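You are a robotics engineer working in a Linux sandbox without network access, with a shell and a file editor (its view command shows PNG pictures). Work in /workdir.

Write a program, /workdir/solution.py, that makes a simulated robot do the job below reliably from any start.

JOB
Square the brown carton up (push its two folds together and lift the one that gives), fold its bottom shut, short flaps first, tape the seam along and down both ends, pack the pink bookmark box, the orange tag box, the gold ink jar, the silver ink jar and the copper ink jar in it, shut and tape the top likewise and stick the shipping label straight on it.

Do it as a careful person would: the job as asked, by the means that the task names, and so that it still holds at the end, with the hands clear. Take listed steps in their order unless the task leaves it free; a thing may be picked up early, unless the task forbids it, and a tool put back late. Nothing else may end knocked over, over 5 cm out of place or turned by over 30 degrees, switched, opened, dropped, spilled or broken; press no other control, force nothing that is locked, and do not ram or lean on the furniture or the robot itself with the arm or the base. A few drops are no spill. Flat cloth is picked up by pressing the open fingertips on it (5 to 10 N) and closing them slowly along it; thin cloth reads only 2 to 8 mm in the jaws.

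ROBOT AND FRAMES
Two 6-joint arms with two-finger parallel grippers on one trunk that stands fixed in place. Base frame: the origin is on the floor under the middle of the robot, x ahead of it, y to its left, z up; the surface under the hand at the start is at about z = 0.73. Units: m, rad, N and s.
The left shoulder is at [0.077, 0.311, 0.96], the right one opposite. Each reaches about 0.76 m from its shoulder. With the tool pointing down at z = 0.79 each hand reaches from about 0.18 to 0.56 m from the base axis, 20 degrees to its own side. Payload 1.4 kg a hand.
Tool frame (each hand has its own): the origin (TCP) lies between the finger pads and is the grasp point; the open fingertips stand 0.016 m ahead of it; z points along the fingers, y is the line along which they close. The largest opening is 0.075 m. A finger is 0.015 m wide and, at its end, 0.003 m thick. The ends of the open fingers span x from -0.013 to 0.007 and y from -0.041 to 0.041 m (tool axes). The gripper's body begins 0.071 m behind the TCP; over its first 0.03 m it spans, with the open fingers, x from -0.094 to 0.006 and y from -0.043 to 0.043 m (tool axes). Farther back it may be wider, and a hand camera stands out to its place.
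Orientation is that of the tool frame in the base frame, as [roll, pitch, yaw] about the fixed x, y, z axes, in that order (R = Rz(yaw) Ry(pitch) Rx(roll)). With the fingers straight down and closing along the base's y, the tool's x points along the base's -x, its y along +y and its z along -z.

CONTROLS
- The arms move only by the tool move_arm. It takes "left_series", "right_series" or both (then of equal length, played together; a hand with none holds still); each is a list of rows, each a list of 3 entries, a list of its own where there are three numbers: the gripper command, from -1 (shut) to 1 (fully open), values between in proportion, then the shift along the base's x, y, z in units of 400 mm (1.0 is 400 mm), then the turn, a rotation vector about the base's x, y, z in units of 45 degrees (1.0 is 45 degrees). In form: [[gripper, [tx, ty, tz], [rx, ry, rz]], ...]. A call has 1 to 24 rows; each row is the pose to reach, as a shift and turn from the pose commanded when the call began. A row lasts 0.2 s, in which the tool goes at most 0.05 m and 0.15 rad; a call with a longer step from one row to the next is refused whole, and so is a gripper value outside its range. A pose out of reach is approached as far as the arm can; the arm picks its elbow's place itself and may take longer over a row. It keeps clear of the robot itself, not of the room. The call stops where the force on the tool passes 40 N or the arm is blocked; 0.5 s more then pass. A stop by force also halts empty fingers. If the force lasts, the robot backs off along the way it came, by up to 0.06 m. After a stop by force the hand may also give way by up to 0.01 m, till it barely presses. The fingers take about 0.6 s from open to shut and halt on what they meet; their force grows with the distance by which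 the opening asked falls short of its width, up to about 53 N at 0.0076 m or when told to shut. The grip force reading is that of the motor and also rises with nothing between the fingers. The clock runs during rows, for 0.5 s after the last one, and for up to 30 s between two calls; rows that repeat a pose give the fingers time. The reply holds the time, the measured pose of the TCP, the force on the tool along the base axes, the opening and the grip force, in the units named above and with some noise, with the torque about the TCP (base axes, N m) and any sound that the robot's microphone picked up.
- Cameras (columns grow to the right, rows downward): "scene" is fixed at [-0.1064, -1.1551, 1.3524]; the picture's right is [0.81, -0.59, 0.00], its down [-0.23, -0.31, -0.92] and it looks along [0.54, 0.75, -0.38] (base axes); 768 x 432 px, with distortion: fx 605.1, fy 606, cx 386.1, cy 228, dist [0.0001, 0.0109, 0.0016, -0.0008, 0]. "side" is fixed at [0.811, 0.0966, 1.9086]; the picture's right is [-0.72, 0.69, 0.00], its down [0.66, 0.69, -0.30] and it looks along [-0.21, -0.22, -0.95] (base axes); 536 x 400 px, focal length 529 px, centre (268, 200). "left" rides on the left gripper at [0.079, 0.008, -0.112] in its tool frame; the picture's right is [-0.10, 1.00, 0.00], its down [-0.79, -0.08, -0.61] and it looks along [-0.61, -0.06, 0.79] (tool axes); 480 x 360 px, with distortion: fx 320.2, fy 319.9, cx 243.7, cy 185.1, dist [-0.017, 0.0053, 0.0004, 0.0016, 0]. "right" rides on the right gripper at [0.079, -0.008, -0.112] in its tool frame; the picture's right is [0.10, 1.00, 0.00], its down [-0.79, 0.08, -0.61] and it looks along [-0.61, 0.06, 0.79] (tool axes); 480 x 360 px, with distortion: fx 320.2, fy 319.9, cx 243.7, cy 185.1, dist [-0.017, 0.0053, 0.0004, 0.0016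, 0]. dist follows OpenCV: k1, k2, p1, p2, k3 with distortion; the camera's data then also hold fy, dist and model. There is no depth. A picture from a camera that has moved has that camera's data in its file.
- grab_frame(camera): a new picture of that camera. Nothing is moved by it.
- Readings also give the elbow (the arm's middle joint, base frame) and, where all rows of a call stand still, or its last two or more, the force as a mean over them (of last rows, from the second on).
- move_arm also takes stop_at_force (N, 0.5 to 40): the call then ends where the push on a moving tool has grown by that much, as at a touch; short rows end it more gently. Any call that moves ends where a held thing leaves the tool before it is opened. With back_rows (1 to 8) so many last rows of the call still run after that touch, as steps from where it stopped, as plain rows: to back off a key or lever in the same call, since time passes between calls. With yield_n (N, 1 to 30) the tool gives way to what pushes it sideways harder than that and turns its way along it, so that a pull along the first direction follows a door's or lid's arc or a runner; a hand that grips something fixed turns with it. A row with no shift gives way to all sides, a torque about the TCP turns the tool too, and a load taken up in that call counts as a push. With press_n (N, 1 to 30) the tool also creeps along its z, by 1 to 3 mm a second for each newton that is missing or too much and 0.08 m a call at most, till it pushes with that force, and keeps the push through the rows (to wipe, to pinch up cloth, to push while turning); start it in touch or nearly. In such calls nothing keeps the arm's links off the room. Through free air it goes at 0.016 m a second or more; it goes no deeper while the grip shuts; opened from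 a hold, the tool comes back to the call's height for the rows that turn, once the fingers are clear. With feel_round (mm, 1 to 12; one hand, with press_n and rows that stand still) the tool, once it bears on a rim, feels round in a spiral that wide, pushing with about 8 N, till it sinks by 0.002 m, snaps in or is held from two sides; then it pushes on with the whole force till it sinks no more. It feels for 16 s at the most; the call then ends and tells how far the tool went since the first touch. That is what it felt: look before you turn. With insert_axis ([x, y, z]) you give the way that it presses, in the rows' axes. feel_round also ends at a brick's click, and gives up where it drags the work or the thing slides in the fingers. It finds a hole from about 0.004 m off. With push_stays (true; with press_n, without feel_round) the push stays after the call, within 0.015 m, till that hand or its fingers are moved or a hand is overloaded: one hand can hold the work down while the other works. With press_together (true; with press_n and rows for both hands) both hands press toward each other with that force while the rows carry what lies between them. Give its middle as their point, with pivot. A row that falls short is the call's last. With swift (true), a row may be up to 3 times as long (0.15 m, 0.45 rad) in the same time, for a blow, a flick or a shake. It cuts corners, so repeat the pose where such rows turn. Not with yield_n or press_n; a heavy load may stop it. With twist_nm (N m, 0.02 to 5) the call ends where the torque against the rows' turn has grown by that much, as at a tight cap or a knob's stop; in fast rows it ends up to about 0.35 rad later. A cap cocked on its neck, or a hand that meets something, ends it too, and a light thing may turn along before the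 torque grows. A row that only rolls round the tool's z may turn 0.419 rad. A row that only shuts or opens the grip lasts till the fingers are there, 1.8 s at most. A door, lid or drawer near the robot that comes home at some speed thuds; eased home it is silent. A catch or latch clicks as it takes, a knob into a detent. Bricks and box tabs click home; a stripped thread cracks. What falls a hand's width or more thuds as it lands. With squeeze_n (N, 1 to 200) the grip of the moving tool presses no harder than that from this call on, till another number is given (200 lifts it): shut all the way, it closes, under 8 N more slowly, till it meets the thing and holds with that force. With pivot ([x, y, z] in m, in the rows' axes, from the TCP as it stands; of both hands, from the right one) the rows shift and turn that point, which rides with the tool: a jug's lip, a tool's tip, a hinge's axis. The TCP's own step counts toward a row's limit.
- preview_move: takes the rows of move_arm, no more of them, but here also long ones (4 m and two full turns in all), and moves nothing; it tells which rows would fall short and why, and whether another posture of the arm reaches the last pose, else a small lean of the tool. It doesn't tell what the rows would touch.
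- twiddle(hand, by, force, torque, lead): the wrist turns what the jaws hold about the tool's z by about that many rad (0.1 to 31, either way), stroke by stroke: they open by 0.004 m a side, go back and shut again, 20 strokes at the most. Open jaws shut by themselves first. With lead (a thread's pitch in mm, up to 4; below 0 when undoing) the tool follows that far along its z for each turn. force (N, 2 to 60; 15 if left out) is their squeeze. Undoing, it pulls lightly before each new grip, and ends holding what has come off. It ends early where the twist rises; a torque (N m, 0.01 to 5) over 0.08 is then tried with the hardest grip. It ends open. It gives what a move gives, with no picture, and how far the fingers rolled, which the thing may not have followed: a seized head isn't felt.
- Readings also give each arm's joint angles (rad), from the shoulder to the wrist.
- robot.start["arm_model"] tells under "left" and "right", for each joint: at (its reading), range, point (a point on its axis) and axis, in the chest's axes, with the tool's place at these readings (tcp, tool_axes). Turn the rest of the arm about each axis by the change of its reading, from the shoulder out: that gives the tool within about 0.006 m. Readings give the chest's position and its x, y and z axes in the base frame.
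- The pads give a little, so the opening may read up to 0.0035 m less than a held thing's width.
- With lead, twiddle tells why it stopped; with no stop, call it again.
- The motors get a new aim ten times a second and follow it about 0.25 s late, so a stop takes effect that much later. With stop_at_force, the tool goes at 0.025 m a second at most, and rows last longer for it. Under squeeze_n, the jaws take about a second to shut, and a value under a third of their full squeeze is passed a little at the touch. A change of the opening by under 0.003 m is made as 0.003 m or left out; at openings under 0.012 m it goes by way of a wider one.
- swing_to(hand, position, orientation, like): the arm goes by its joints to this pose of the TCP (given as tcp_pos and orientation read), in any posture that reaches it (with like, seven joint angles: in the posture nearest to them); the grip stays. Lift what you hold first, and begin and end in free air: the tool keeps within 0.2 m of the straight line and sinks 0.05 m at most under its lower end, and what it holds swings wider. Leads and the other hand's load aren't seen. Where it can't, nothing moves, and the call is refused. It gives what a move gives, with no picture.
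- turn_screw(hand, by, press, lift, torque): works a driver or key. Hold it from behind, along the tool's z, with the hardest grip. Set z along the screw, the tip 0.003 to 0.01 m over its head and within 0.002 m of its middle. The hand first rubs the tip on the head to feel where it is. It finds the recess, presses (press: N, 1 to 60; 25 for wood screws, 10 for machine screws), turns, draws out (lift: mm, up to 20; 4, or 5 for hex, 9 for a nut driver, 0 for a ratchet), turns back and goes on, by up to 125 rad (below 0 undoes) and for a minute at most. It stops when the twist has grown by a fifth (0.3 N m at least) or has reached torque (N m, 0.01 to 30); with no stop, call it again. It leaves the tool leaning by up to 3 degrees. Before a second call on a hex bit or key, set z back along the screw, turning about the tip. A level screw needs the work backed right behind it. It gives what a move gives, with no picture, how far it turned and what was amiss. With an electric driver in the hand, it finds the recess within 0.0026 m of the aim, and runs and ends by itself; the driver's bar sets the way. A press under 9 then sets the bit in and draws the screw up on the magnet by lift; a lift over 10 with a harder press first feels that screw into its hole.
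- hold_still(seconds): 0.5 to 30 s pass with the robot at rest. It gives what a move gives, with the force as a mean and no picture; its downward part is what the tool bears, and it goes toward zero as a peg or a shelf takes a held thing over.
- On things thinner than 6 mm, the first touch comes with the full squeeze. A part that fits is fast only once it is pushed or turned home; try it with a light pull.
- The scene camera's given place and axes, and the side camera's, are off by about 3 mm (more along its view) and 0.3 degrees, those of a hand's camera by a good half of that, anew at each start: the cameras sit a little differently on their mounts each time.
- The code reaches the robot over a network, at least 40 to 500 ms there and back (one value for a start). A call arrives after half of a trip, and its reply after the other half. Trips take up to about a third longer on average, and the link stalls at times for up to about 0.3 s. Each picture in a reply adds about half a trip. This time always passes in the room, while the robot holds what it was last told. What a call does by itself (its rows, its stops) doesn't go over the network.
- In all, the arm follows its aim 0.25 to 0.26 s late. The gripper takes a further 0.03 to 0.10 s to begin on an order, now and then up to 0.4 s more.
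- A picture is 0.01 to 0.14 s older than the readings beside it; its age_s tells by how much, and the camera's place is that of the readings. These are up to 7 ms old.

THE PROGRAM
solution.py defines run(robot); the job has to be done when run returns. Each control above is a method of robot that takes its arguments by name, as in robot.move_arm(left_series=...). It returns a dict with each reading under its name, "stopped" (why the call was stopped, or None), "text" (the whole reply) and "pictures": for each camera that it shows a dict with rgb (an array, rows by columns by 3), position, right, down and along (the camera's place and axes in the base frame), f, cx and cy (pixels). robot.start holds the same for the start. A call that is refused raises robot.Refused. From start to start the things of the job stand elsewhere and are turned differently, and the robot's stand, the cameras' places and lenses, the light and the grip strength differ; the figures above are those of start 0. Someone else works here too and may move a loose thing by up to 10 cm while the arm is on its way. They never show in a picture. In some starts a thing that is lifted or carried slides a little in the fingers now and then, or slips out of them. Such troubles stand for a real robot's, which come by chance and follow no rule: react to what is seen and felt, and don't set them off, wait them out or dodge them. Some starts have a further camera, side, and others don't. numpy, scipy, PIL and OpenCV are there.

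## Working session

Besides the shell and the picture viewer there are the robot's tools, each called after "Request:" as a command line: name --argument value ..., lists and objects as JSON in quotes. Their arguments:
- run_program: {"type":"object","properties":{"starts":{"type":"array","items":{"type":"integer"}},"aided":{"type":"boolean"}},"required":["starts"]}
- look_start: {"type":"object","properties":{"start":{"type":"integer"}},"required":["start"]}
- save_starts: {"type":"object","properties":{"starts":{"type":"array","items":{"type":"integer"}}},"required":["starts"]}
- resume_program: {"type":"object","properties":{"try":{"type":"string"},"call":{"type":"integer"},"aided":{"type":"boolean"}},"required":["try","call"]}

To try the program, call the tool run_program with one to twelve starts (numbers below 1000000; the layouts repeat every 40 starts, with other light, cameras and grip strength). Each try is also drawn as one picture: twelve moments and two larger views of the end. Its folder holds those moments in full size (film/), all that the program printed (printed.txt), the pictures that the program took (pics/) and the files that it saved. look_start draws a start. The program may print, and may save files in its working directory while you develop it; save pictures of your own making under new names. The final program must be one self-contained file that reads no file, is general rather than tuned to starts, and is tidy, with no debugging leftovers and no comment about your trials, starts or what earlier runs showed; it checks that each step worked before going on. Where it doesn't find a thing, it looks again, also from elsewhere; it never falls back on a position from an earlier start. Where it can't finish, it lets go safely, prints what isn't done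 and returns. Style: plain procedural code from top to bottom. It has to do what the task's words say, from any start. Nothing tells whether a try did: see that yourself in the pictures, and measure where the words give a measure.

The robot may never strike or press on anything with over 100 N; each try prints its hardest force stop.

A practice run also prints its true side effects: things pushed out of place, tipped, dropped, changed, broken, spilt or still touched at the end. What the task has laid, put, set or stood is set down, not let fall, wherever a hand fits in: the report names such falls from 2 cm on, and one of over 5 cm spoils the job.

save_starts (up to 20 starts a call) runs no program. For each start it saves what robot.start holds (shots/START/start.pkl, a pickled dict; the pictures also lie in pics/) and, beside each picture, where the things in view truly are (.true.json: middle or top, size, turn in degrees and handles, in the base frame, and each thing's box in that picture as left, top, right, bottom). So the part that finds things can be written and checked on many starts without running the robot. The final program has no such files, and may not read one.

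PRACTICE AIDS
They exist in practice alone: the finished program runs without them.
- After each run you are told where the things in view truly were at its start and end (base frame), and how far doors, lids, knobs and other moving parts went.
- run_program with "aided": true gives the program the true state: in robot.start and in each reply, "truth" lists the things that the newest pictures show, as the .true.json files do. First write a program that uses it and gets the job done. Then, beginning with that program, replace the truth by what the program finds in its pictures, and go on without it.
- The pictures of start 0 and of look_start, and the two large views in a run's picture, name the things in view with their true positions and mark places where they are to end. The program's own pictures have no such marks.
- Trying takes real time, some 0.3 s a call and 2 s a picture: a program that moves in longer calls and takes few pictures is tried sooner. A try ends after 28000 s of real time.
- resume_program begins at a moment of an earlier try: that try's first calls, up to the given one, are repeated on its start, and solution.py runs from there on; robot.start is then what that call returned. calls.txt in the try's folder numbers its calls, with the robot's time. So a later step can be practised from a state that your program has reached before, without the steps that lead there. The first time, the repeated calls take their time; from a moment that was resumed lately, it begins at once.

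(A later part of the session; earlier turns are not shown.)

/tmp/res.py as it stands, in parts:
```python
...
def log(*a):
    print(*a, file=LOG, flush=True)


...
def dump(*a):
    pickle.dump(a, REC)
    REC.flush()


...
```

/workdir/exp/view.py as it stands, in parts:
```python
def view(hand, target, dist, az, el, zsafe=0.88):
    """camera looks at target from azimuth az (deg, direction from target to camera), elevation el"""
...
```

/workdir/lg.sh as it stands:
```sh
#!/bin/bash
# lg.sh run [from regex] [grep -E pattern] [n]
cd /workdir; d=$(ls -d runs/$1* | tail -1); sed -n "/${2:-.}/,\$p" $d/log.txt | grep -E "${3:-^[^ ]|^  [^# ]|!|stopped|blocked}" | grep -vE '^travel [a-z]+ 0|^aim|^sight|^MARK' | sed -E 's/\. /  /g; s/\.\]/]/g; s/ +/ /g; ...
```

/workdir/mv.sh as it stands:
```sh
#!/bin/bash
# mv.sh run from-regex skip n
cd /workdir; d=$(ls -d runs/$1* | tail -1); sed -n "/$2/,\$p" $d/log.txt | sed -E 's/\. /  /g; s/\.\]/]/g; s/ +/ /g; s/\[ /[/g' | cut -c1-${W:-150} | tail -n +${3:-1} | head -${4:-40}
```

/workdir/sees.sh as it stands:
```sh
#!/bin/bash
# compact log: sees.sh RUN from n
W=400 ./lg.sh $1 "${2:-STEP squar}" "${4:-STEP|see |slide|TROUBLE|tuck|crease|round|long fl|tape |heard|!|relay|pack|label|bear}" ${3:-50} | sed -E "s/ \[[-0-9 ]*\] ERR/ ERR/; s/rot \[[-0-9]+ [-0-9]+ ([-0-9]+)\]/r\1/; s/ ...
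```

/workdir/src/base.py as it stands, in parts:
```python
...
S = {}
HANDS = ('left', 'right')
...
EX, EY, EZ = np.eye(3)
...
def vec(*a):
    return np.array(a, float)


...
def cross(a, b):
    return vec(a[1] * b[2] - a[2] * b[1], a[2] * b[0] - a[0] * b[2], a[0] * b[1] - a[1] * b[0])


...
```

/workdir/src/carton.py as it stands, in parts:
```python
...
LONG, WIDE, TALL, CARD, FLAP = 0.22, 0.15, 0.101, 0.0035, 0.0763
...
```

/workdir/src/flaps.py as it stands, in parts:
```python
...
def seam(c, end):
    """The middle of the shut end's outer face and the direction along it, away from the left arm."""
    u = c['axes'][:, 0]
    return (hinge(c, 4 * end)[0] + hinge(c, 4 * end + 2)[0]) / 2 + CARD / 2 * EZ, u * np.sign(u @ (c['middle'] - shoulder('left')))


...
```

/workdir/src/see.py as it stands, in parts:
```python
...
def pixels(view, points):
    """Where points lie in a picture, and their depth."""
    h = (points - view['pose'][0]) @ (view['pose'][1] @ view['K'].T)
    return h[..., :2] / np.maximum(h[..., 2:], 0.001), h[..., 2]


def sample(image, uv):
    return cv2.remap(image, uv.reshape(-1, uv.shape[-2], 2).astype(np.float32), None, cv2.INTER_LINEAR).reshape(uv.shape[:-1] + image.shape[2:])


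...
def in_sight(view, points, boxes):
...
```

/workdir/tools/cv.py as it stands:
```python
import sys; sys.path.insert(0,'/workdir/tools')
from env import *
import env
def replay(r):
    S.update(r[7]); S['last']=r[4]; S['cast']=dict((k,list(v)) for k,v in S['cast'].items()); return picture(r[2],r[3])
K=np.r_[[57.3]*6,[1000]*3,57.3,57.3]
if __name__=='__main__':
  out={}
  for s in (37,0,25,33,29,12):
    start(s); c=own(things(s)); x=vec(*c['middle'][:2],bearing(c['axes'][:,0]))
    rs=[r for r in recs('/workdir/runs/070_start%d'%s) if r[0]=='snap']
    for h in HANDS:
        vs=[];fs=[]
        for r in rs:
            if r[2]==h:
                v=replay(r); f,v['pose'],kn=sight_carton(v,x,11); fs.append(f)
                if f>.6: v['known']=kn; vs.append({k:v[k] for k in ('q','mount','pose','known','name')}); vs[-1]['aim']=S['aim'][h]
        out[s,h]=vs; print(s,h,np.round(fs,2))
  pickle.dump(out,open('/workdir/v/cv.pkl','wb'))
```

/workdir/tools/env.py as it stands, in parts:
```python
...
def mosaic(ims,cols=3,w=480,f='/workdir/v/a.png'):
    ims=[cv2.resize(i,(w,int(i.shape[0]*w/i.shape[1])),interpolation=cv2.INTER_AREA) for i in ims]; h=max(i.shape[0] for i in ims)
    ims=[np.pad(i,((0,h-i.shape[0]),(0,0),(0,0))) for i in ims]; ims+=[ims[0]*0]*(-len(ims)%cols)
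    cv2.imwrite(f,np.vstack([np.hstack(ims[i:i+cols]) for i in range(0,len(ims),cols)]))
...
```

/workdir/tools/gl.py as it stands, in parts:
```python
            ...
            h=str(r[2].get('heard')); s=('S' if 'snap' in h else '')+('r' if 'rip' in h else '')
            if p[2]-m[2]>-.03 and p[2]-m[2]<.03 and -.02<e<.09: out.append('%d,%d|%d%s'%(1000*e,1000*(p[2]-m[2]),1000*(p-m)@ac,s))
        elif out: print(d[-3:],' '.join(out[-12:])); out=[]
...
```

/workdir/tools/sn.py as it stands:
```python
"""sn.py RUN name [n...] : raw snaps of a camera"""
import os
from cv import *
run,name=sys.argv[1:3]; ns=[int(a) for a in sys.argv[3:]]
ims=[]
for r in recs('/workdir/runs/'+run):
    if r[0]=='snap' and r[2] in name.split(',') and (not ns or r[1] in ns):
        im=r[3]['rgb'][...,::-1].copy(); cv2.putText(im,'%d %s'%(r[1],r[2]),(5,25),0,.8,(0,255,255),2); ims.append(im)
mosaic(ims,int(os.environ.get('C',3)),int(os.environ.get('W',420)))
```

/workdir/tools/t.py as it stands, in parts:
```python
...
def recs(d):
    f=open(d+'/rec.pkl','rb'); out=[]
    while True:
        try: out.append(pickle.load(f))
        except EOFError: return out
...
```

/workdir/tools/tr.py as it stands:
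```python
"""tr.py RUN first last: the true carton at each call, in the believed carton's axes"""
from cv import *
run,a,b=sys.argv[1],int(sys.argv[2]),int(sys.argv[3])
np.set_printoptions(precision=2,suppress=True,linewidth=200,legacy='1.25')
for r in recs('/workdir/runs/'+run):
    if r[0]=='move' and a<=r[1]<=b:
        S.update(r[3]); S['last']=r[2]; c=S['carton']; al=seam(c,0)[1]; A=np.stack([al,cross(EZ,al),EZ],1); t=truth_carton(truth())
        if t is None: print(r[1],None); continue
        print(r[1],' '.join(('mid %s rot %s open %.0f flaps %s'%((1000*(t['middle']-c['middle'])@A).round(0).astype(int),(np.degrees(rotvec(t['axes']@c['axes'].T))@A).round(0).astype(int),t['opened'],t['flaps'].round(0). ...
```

```bash
cd /workdir/tools; sed -e "s/if p\[2\]-m\[2\]>-.03 and p\[2\]-m\[2\]<.03 and -.02<e<.09:/if -.08<p[2]-m[2]<.03 and .06<e<.29:/; s/\[-12:\]/[:3]+out[3:][-9:]/g" gl.py > gl2.py; python3 gl2.py 098 095_start141 095_start130 095_start111; ./../sees.sh 098_start211 "STEP shutting" 60 "TROUBLE|tape wall|tape top|heard r|STEP"
```

```text
111 72,20|-7 99,12|-12r 100,12|-10 214,14|-10 219,14|-10 235,-3|-15 234,-5|-12 236,-12|-13r 236,-19|-10 235,-30|-11r 234,-42|-10r 240,-45|-9
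111 102,12|-10r 103,12|-9 103,12|-9 213,14|-12 215,15|-9 235,-4|-15 235,-6|-15r 234,-12|-13 236,-21|-13r 236,-32|-10 235,-44|-10r 240,-50|-10
130 67,11|-9r 112,10|-9r 113,10|-7 218,13|-5 236,-3|-6 236,-12|-1r 235,-17|-1r 233,-24|-1r 236,-36|-2 235,-49|0r 239,-52|-5 289,-38|5
130 103,11|-11r 105,11|-11 104,11|-9 213,14|-13 227,8|-7 240,-10|-12 236,-8|-13 236,-15|-9 235,-23|-11r 235,-34|-9 234,-46|-11r 243,-51|-9
141 71,10|-11r 114,10|-9r 113,10|-10 215,13|-5 228,6|-4 236,-5|-9 234,-8|-6r 233,-12|-5 235,-22|-4 234,-33|-4r 235,-46|-4r 241,-48|-7
141 71,11|-4r 114,10|-5r 114,11|-4 216,14|-4 234,-5|-7 233,-14|-1r 233,-19|4r 234,-29|5 233,-38|5r 235,-52|5Sr 238,-52|6 289,-39|6
200 66,11|-9r 111,11|-13r 112,11|-11 212,14|-14 218,12|-11 236,-7|-13 235,-13|-14r 236,-18|-12 236,-26|-12r 234,-36|-15 235,-48|-13r 239,-54|-10
200 61,12|-1r 108,12|-4r 108,12|-4 213,14|-5 235,0|-5 235,-14|-3r 235,-19|0r 235,-29|-2 234,-39|0r 235,-52|0Sr 235,-54|0 285,-37|3
201 75,10|-16Sr 118,11|-16r 118,11|-16 212,14|-17 218,13|-13 237,-5|-14 237,-8|-13 237,-13|-15r 237,-22|-12r 237,-31|-11 236,-45|-12r 246,-55|-16
204 75,10|-5r 113,10|-5r 113,10|-5 216,13|-4 238,-5|-6 235,-13|0r 235,-18|-1r 235,-27|2 235,-37|-3r 235,-49|-3 240,-53|0 289,-39|0
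209 70,10|-2r 109,10|-3r 111,10|-5 214,13|-1 236,-8|-8 235,-17|-1r 235,-23|0 234,-32|0 234,-42|0r 235,-55|1 239,-57|-1 288,-43|6
209 69,10|-2r 112,10|-4r 113,10|-3 213,12|-4 234,0|-2 235,-22|-4r 235,-25|3 235,-36|0 235,-46|2r 235,-59|0Sr 236,-58|-1 286,-44|2
211 99,11|-8r 100,11|-8 101,11|-8 212,13|-12 228,7|-4 240,-8|-9 235,-11|-12r 236,-18|-11r 235,-25|-10 234,-36|-8 235,-49|-8r 237,-52|-7
211 97,11|-5r 97,11|-5 98,11|-3 213,13|-4 234,0|-4 234,-11|-4 234,-17|-4r 234,-27|0 234,-36|0r 234,-48|-1 237,-52|-1 288,-36|3
214 65,10|-10r 111,10|-12r 110,10|-12 212,15|-10 234,0|-9 235,-9|-11r 235,-14|-12 235,-24|-12r 233,-33|-10 235,-45|-12r 237,-50|-12 288,-34|-7
214 65,10|-4r 110,10|-5r 108,10|-6 217,13|-8 233,-3|-10 234,-13|-5r 234,-19|-2r 234,-27|-3 235,-39|1r 235,-50|-4Sr 235,-50|-5 285,-36|-1./../sees.sh: line 3: ./lg.sh: No such file or directory
```

```bash
cd /workdir; ./sees.sh 098_start211 "STEP shutting" 60 "TROUBLE|tape wall|tape top|^heard|STEP|press 0 |MARK"; grep -n "MARK" runs/098_start211/log.txt | tr '\n' ' '; cd tools; n=$(grep -B4 "tape wall" ../runs/098_start211/log.txt | grep -oE "#[0-9]+" | tr -d '#' | tr '\n' ' '); echo $n; python3 - <<'E'
from cv import *
ims=[]
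rs=[r for r in recs('/workdir/runs/098_start211') if r[0]=='snap' and r[2] in HANDS and r[1]>300]
print([(r[1],r[2]) for r in rs])
E
```

```text
STEP shutting and taping the bottom 143 333.9
 press 0 [0 -14 10]
 press 0 [0 -13 9]
TROUBLE 262 the long flaps do not go down
STEP shutting and taping the bottom 268 560.7
 press 0 [1 -1 -4]
 press 0 [-1 1 -5]
heard ripripripripripripripripripripripripripsnap
 tape wall right [True, True]
 tape wall left [True, False]
TROUBLE 381 the tape does not run down both ends
STEP shutting and taping the bottom 387 799.9
 press 0 [2 -3 -6]
 press 0 [2 -2 -6]
heard ripripripripripripripripripripripripripripripsnap
 tape wall right [True, True]
 tape wall left [False, False]
TROUBLE 480 the tape does not run down both ends
97:MARK finding the things 50 209:MARK squaring the carton up 113 250:MARK standing it on its top 143 313:MARK creased 193 359:MARK first 231 478:MARK shut 308 538:MARK steady 343 652:MARK shut 406 716:MARK steady 442 375 376 378 379 381 474 475 477 478 480
[(307, 'right'), (311, 'right'), (373, 'left'), (377, 'right'), (380, 'left'), (390, 'left'), (394, 'left'), (409, 'right'), (472, 'left'), (476, 'right'), (479, 'left')]
```

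```bash
cd /workdir/tools; C=3 W=480 python3 sn.py 098_start211 left,right 377 380 479; cd ..; W=140 ./mv.sh 098_start211 "MARK first" 1 50 | grep -vE "^travel" | cut -c1-150 | tail -32; cd tools;  python3 tr.py 098_start211 252 262 | cut -c1-90
```

```text
 #243 l [343 -197 922] e [-3 -1 -2] F [1 -1 2] w27.7/2 
 #244 l [344 -196 920] e [-3 0 -5] F [1 -1 2] w27.7/2 
 #245 l [346 -194 920] e [0 2 -4] F [2 -5 2] w27.7/1 
 #246 l [342 -197 919] e [-4 -1 -3] F [-0 1 5] w34.7/0 
 #247 l [343 -196 919] e [-3 -1 -3] F [-0 -0 4] w34.7/0 
 #248 l [345 -195 919] e [-1 1 -3] F [1 -5 3] w34.7/1 
 #249 l [344 -195 915] e [-4 -1 1] F [-2 3 5] w34.7/1 
 #250 l [344 -198 945] e [1 2 -7] F [1 -0 -2] w34.7/0 
 #251 l [351 -194 1015] e [1 -0 -0] F [1 1 -2] w34.7/0 
 see #252 0 ['sc'] found 0.56 [421 -241 857] yaw -42 open 90 [90 90 46 90 1 6 10 2] ERR [-12 -22 1] rot [0 0 -2] open 2 flaps [90 90 60 93 0
 see #253 1 ['sc', 'si'] found 0.79 [427 -222 857] yaw -39 open 90 [90 90 57 90 1 2 5 2] ERR [-6 -2 1] rot [0 0 0] open 2 flaps [90 90 60 93
 #254 l [364 -183 989] e [-5 -1 -0] F [-3 6 -2] w74.5/0 
 #255 l [371 -181 991] e [3 1 2] F [-3 4 -2] w74.5/0 
 #256 l [368 -182 990] e [-0 -0 1] F [-3 6 -2] w74.5/0 
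 #257 l [365 -180 954] e [-1 -1 -4] F [2 -3 0] w74.5/0 
 press 0.048 [0 -1 -4]
 #258 l [364 -175 927] e [-5 -1 -13] F [1 -5 2] w74.5/0 
 press 0.03 [-4 -3 -13]
 #259 l [364 -180 924] e [-11 -9 -4] F [0 -4 6] w67.8/1 
 press 0.018 [-0 -11 -4]
 #260 l [363 -181 922] e [-16 -16 4] F [-2 -4 8] w58.2/1 
 press 0.008 [-0 -13 4]
 #261 l [363 -182 920] e [-22 -22 10] F [-2 -3 10] w50.4/1 
 press 0 [-0 -14 10]
 #262 l [363 -182 919] e [-23 -25 9] F [-2 -4 10] w50.7/2 
 press 0 [0 -13 9]
TROUBLE 262 the long flaps do not go down
 #263 r [501 -265 909] e [2 2 -4] F [0 0 12] w0.0/10 
 #264 r [500 -265 987] e [1 2 2] F [-5 0 -2] w0.0/11 
 #265 l [370 -172 914] e [-20 -13 -0] F [-4 -1 8] w65.5/2 
 #266 l [386 -161 983] e [-4 -2 2] F [-2 3 -1] w65.2/0 
 #267 l [385 357 990] e [0 -1 -0] F [3 1 1] w65.2/0 
254 mid [ 3 5 -1] rot [0 0 0] open 88 flaps [90 90 60 93 0 0 0 0]  rx [-0.9 -0.3 -0.3] lx 
255 mid [ 3 5 -1] rot [0 0 0] open 88 flaps [90 90 60 93 0 0 0 0]  rx [-0.9 -0.3 -0.3] lx 
256 mid [ 3 5 -1] rot [0 0 0] open 88 flaps [90 90 60 93 0 0 0 0]  rx [-0.9 -0.3 -0.3] lx 
257 mid [ 3 5 -1] rot [0 0 0] open 88 flaps [90 90 60 93 0 0 0 0]  rx [-0.9 -0.3 -0.3] lx 
258 mid [ 2 5 -1] rot [0 0 0] open 88 flaps [90 90 59 93 0 0 0 0]  rx [-0.9 -0.3 -0.3] lx 
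259 mid [ 3 5 -1] rot [0 0 0] open 88 flaps [90 90 59 93 0 0 0 0]  rx [-0.9 -0.3 -0.3] lx 
260 mid [ 3 7 -1] rot [ 0 0 -1] open 88 flaps [90 90 59 93 0 0 0 0]  rx [-0.9 -0.3 -0.3] l
261 mid [ 4 9 -1] rot [ 0 0 -2] open 88 flaps [90 90 60 93 0 0 0 0]  rx [-0.9 -0.3 -0.3] l
262 mid [ 4 9 -1] rot [ 0 0 -2] open 88 flaps [90 90 60 93 0 0 0 0]  rx [-0.9 -0.3 -0.3] l
```

View /workdir/v/a.png

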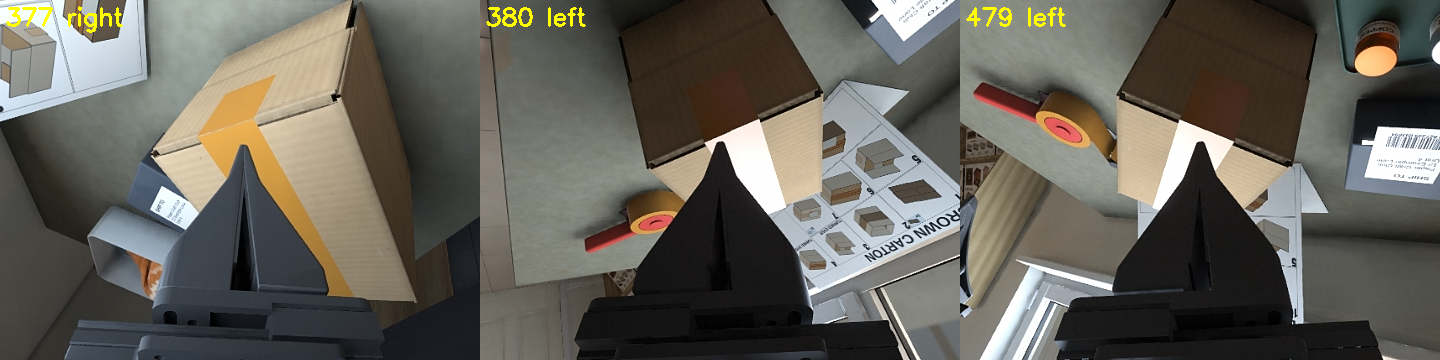

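```bash
cd /workdir; sed -n 1,75p src/see.py
```

```text
# ---------------------------------------------------------------- pictures

# A colour's direction from the table's hue (red over green, green over blue), its tolerance, and the strengths between which it sets in.
HUES = {'tan': (52, 38, 0.25, 0.65), 'card': (60, 50, 0.1, 0.45), 'pink': (-38, 18, 0.05, 0.18), 'orange': (50, 16, 0.17, 0.35),
        'gold': (73, 8, 0.15, 0.4), 'copper': (42, 11, 0.17, 0.4), 'green': (165, 28, 0.08, 0.2), 'red': (-5, 22, 0.1, 0.3), 'tape': (60, 14, 0.2, 0.4)}
CUBE = np.array([[x, y, z] for x in (-1, 1) for y in (-1, 1) for z in (-1, 1)], float)
DRUM = np.array([heading(a) + z * EZ for a in range(0, 360, 15) for z in (-1, 1)])


def ramp(v, low, high):
    return np.clip((v - low) / (high - low), 0, 1)


def nudged(at, by):
    return at[0] + by[:3], from_rotvec(by[3:6]) @ at[1]


def picture(name, shot=None):
    """A camera's view: where it stood, its lens, brightness and hues without the lens's distortion, and what the arms hide."""
    shot = shot or grab(name)
    K = np.array([[shot['f'], 0, shot['cx'] - 0.5], [0, shot.get('fy', shot['f']), shot['cy'] - 0.5], [0, 0, 1]])
    rgba = cv2.undistort(np.dstack([shot['rgb'], np.ones(shot['rgb'].shape[:2])]).astype(np.float32), K, np.array(shot.get('dist', np.zeros(5)), float))
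    sharp, soft = [cv2.GaussianBlur(rgba[..., :3], (0, 0), blur) + 10 for blur in (0.6, 1.0)]
    view = dict(name=name, K=K, look=np.dstack([sharp.mean(2), 3 * (soft[..., 0] - soft[..., 1]), 2 * (soft[..., 1] - soft[..., 2])]),
                hues=np.log(soft[..., :2] / soft[..., 1:]), glare=ramp(soft[..., 0], 240, 258), free=(rgba[..., 3] > 0.99).astype(np.uint8), arms=np.zeros((0, 4)), likeness={})
    view['pose'] = vec(*shot['position']), Rotation.from_matrix(np.array([shot[k] for k in ('right', 'down', 'along')]).T).as_matrix()
    if name in HANDS:
        p, R = read_pose(name)
        view.update(q=read_joints(name), mount=(R.T @ (view['pose'][0] - p), R.T @ view['pose'][1]))
        view['pose'] = within(pose(name), view['mount'])
        fingers = hand_shape(name, width(name))[:64, :3]
        for side in (0, 1):
            ends = np.vstack([fingers[side::2], fingers[side::2] * vec(1, 0, 1) + (side - 0.5) * width(name) * EY])
            cv2.fillConvexPoly(view['free'], cv2.convexHull(pixels(dict(view, pose=view['mount']), ends)[0].astype(np.int32)), 0)
        view['free'][int(K[1, 2] + 0.32 * K[1, 1]):] = 0
    else:
        view['pose'] = nudged(view['pose'], S['nudge'].get(name, np.zeros(6)))
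    view['free'] = cv2.erode(view['free'], np.ones((11, 11), np.uint8), borderValue=0)
    for hand in HANDS:
        middles, radii, _ = arm_balls(hand, read_joints(hand), hand_shape(hand, width(hand)))
        upper = middles[-1] + np.linspace(0.25, 1, 4)[:, None] * (shoulder(hand) - middles[-1])
        balls = np.vstack([np.c_[middles, np.maximum(radii, 0.012) + 0.004], np.c_[upper, np.full(4, 0.05)]])
        view['arms'] = np.vstack([view['arms'], balls[-14 - len(S['held'][hand]):-14] if hand == name else balls])
    return view


def pixels(view, points):
    """Where points lie in a picture, and their depth."""
    h = (points - view['pose'][0]) @ (view['pose'][1] @ view['K'].T)
    return h[..., :2] / np.maximum(h[..., 2:], 0.001), h[..., 2]


def sample(image, uv):
    return cv2.remap(image, uv.reshape(-1, uv.shape[-2], 2).astype(np.float32), None, cv2.INTER_LINEAR).reshape(uv.shape[:-1] + image.shape[2:])


def likeness(view, colour):
    """How much each pixel has a colour, from 0 to 1; of warm and white only differences count."""
    if colour not in view['likeness']:
        *cast, tan = np.median(S['cast'].get(view['name'], [(-0.04, 0.07, 0.22)]), 0)
        (a, b), light = np.moveaxis(view['hues'] - cast, 2, 0), view['look'][..., 0]
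        if colour == 'warm':
            like = np.minimum(a + b, 0.5) / 0.12
        elif colour == 'white':
            like = np.log(light) / 0.4 - np.maximum(np.hypot(a, b) - 0.15, 0) / 0.1
        elif colour == 'silver':
            like = ramp(0.5 * a + b, 0.08, -0.08) * ramp(np.abs(a - 0.4 * b), 0.16, 0.09)
        else:
            direction, tolerance, weak, strong = HUES[colour]
            strength = (a + b) / tan if colour in ('tan', 'card') else np.hypot(a, b)
            like = ramp(strength, weak, strong) * ramp(np.abs(wrap(np.degrees(np.arctan2(b, a)) - direction)), 1.8 * tolerance, tolerance) * ramp(light, 18, 30)
        view['likeness'][colour] = like.astype(np.float32)
    return view['likeness'][colour]
```

```bash
cd /workdir/tools; cat > tw.py <<'E'
from cv import *
import re,glob
rows=[]
for d in sorted(glob.glob('/workdir/runs/09[58]*')):
    L=open(d+'/log.txt').read().split('\n'); want=[]
    for i,l in enumerate(L):
        if 'tape wall' in l:
            n=[int(m[1]) for m in (re.match(r'  #(\d+)',x) for x in L[i-3:i]) if m][-1]; want.append((n-1,l.split()[2],l.split(None,3)[3]))
    for r in recs(d):
        for n,h,res in want:
            if r[0]=='snap' and r[1]==n:
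                v=replay(r); c=S['carton']; end=0 if c['axes'][2,2]<0 else 1; m,al=seam(c,end); ac=cross(EZ,al); out=al if h=='right' else -al
                P=m+(LONG/2+CARD)*out-np.arange(0.004,0.06,0.002)[:,None,None]*EZ+np.arange(-30,31)[None,:,None]*0.002*ac
                uv=pixels(v,P.reshape(1,-1,3))[0].reshape(P.shape[:2]+(2,)).astype(np.float32)
                rows.append((d[-3:],n,h,res,cv2.remap(r[3]['rgb'],uv[...,0],uv[...,1],cv2.INTER_LINEAR),cv2.remap(v['hues'].astype(np.float32),uv[...,0],uv[...,1],cv2.INTER_LINEAR)))
pickle.dump(rows,open('/workdir/v/tw.pkl','wb'))
ims=[]
for s,n,h,res,im,hu in rows:
    t=im[6:15,26:35].reshape(-1,3).mean(0); c=np.r_[im[6:15,4:12],im[6:15,49:57]].reshape(-1,3).mean(0)
    print(s,n,h,res,t.round(0),c.round(0),(hu[6:15,26:35].mean((0,1))-np.r_[hu[6:15,4:12],hu[6:15,49:57]].mean((0,1))).round(2))
    ims.append(cv2.resize(im[...,::-1],None,fx=3,fy=3))
mosaic(ims,7,183)
E
python3 tw.py
```

```text
123 321 right [True, True] [245. 193.  98.] [237. 223. 187.] [0.17 0.45]
123 324 left [True, True] [62. 42. 23.] [57. 44. 30.] [0.09 0.15]
141 369 right [True, True] [233. 197. 113.] [225. 221. 188.] [0.14 0.38]
141 372 left [True, True] [75. 51. 22.] [71. 58. 39.] [0.17 0.3 ]
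141 819 right [True, True] [206. 159.  73.] [199. 190. 156.] [0.2  0.52]
141 822 left [True, True] [70. 54. 29.] [61. 55. 36.] [0.13 0.15]
200 345 right [True, True] [236. 191.  95.] [223. 219. 192.] [0.18 0.51]
200 348 left [True, True] [63. 42. 18.] [61. 50. 37.] [0.17 0.36]
200 808 right [True, True] [219. 176.  97.] [207. 202. 177.] [0.18 0.44]
200 811 left [True, True] [63. 44. 20.] [57. 50. 37.] [0.18 0.33]
204 352 right [None, None] [215. 165.  80.] [168. 173. 173.] [0.29 0.67]
204 355 left [True, True] [48. 30. 14.] [42. 32. 22.] [0.17 0.24]
209 435 right [None, None] [254. 177.  81.] [204. 183. 164.] [0.26 0.62]
209 438 left [True, True] [62. 38. 16.] [63. 47. 30.] [0.14 0.27]
209 862 right [True, True] [247. 166.  72.] [242. 196. 150.] [0.18 0.51]
209 865 left [True, True] [64. 42. 18.] [58. 45. 28.] [0.15 0.24]
211 377 right [True, True] [220. 165.  81.] [209. 190. 159.] [0.19 0.48]
211 380 left [True, False] [65. 39. 22.] [58. 43. 30.] [0.19 0.12]
211 476 right [True, True] [229. 171.  85.] [216. 196. 164.] [0.19 0.48]
211 479 left [False, False] [68. 42. 27.] [58. 45. 31.] [0.2  0.05]
214 342 right [True, True] [243. 176.  78.] [235. 202. 151.] [0.16 0.46]
214 345 left [True, True] [59. 37. 14.] [55. 42. 25.] [0.17 0.29]
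214 801 right [None, None] [212. 146.  57.] [167. 153. 131.] [0.29 0.7 ]
214 804 left [True, True] [63. 42. 18.] [55. 43. 25.] [0.13 0.2 ]
```

```bash
cd /workdir/tools; cat > tw.py <<'E'
from cv import *
import re,glob
def stat(view, at, along, across):
    points = at + np.arange(-24, 25)[:, None] * 0.002 * across + vec(-0.004, 0, 0.004)[:, None, None] * along
    hue = np.where(in_sight(view, points[1], []), (sample(view['hues'], pixels(view, points)[0]) @ vec(1.3,0.7)).mean(0), np.nan)
    rises = np.array([[np.mean(hue[m + side * np.arange(5, 10)] - hue[m + side * np.arange(14, 19)]) for side in (-1, 1)] for m in range(18, 31)])
    return int(100*np.maximum(rises.min(1),(-rises).min(1)).max()) if np.isfinite(rises).all() else -1
for d in sorted(glob.glob('/workdir/runs/09[58]*')):
    L=open(d+'/log.txt').read().split('\n'); want=[]
    for i,l in enumerate(L):
        if 'tape wall' in l:
            n=[int(m[1]) for m in (re.match(r'  #(\d+)',x) for x in L[i-3:i]) if m][-1]; want.append((n-1,l.split()[2]))
    R={r[1]:r for r in recs(d) if r[0]=='snap'}
    for n,h in want:
        v=replay(R[n]); c=S['carton']; end=0 if c['axes'][2,2]<0 else 1; m,al=seam(c,end); ac=cross(EZ,al); out=al if h=='right' else -al
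        print(d[-3:],n,h[0],[stat(v,m+(LONG/2+CARD)*out-z*EZ,EZ,ac) for z in (.018,.032,.075,.09)],end=' ')
        if h=='right':
            for k in range(n-7,n):
                if k in R:
                    v=replay(R[k]); print(R[k][2][:2],[stat(v,m+s*al,al,ac) for s in np.linspace(-.09,.09,5)],end=' ')
        else: print()
E
python3 tw.py
```

```text
123 321 r [41, 52, 33, 1] sc [40, 37, 32, 31, 34] le [60, 57, -1, -1, -1] 123 324 l [25, 21, 0, 0] 
141 369 r [30, 50, 48, 6] sc [-1, -1, -1, -1, -1] le [45, -1, -1, 25, 22] 141 372 l [42, 40, 0, 0] 
141 819 r [62, 59, 51, 46] sc [-1, -1, -1, -1, -1] le [45, 38, -1, -1, -1] 141 822 l [28, 25, 40, 58] 
200 345 r [56, 59, 14, 0] sc [-1, -1, -1, -1, -1] le [63, 64, -1, -1, -1] 200 348 l [49, 48, 0, 0] 
200 808 r [45, 51, 41, 39] sc [-1, -1, -1, -1, -1] le [67, 67, -1, -1, -1] 200 811 l [44, 41, 57, 61] 
204 352 r [-1, -1, -1, -1] sc [34, 31, 31, 28, 24] le [66, 64, -1, -1, -1] 204 355 l [39, 33, 0, 1] 
209 435 r [-1, -1, -1, -1] sc [43, 42, -1, -1, -1] le [61, -1, -1, -1, -1] 209 438 l [38, 38, 0, 0] 
209 862 r [60, 58, 52, 56] sc [53, 53, 51, 49, 41] le [61, -1, -1, -1, -1] 209 865 l [32, 31, 52, 53] 
211 377 r [57, 57, 0, 0] sc [-1, -1, -1, -1, 51] le [55, 51, -1, -1, -1] 211 380 l [26, 19, 0, 0] 
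211 476 r [56, 55, 0, 0] sc [-1, -1, -1, 50, 49] le [55, 50, -1, -1, -1] 211 479 l [22, 19, 0, 0] 
214 342 r [52, 53, 9, 0] sc [-1, -1, -1, -1, -1] le [60, 56, -1, -1, -1] 214 345 l [40, 37, 1, 0] 
214 801 r [-1, -1, -1, -1] sc [55, 53, 49, 39, 2] le [62, 60, -1, -1, -1] 214 804 l [29, 27, 45, 47] 
```

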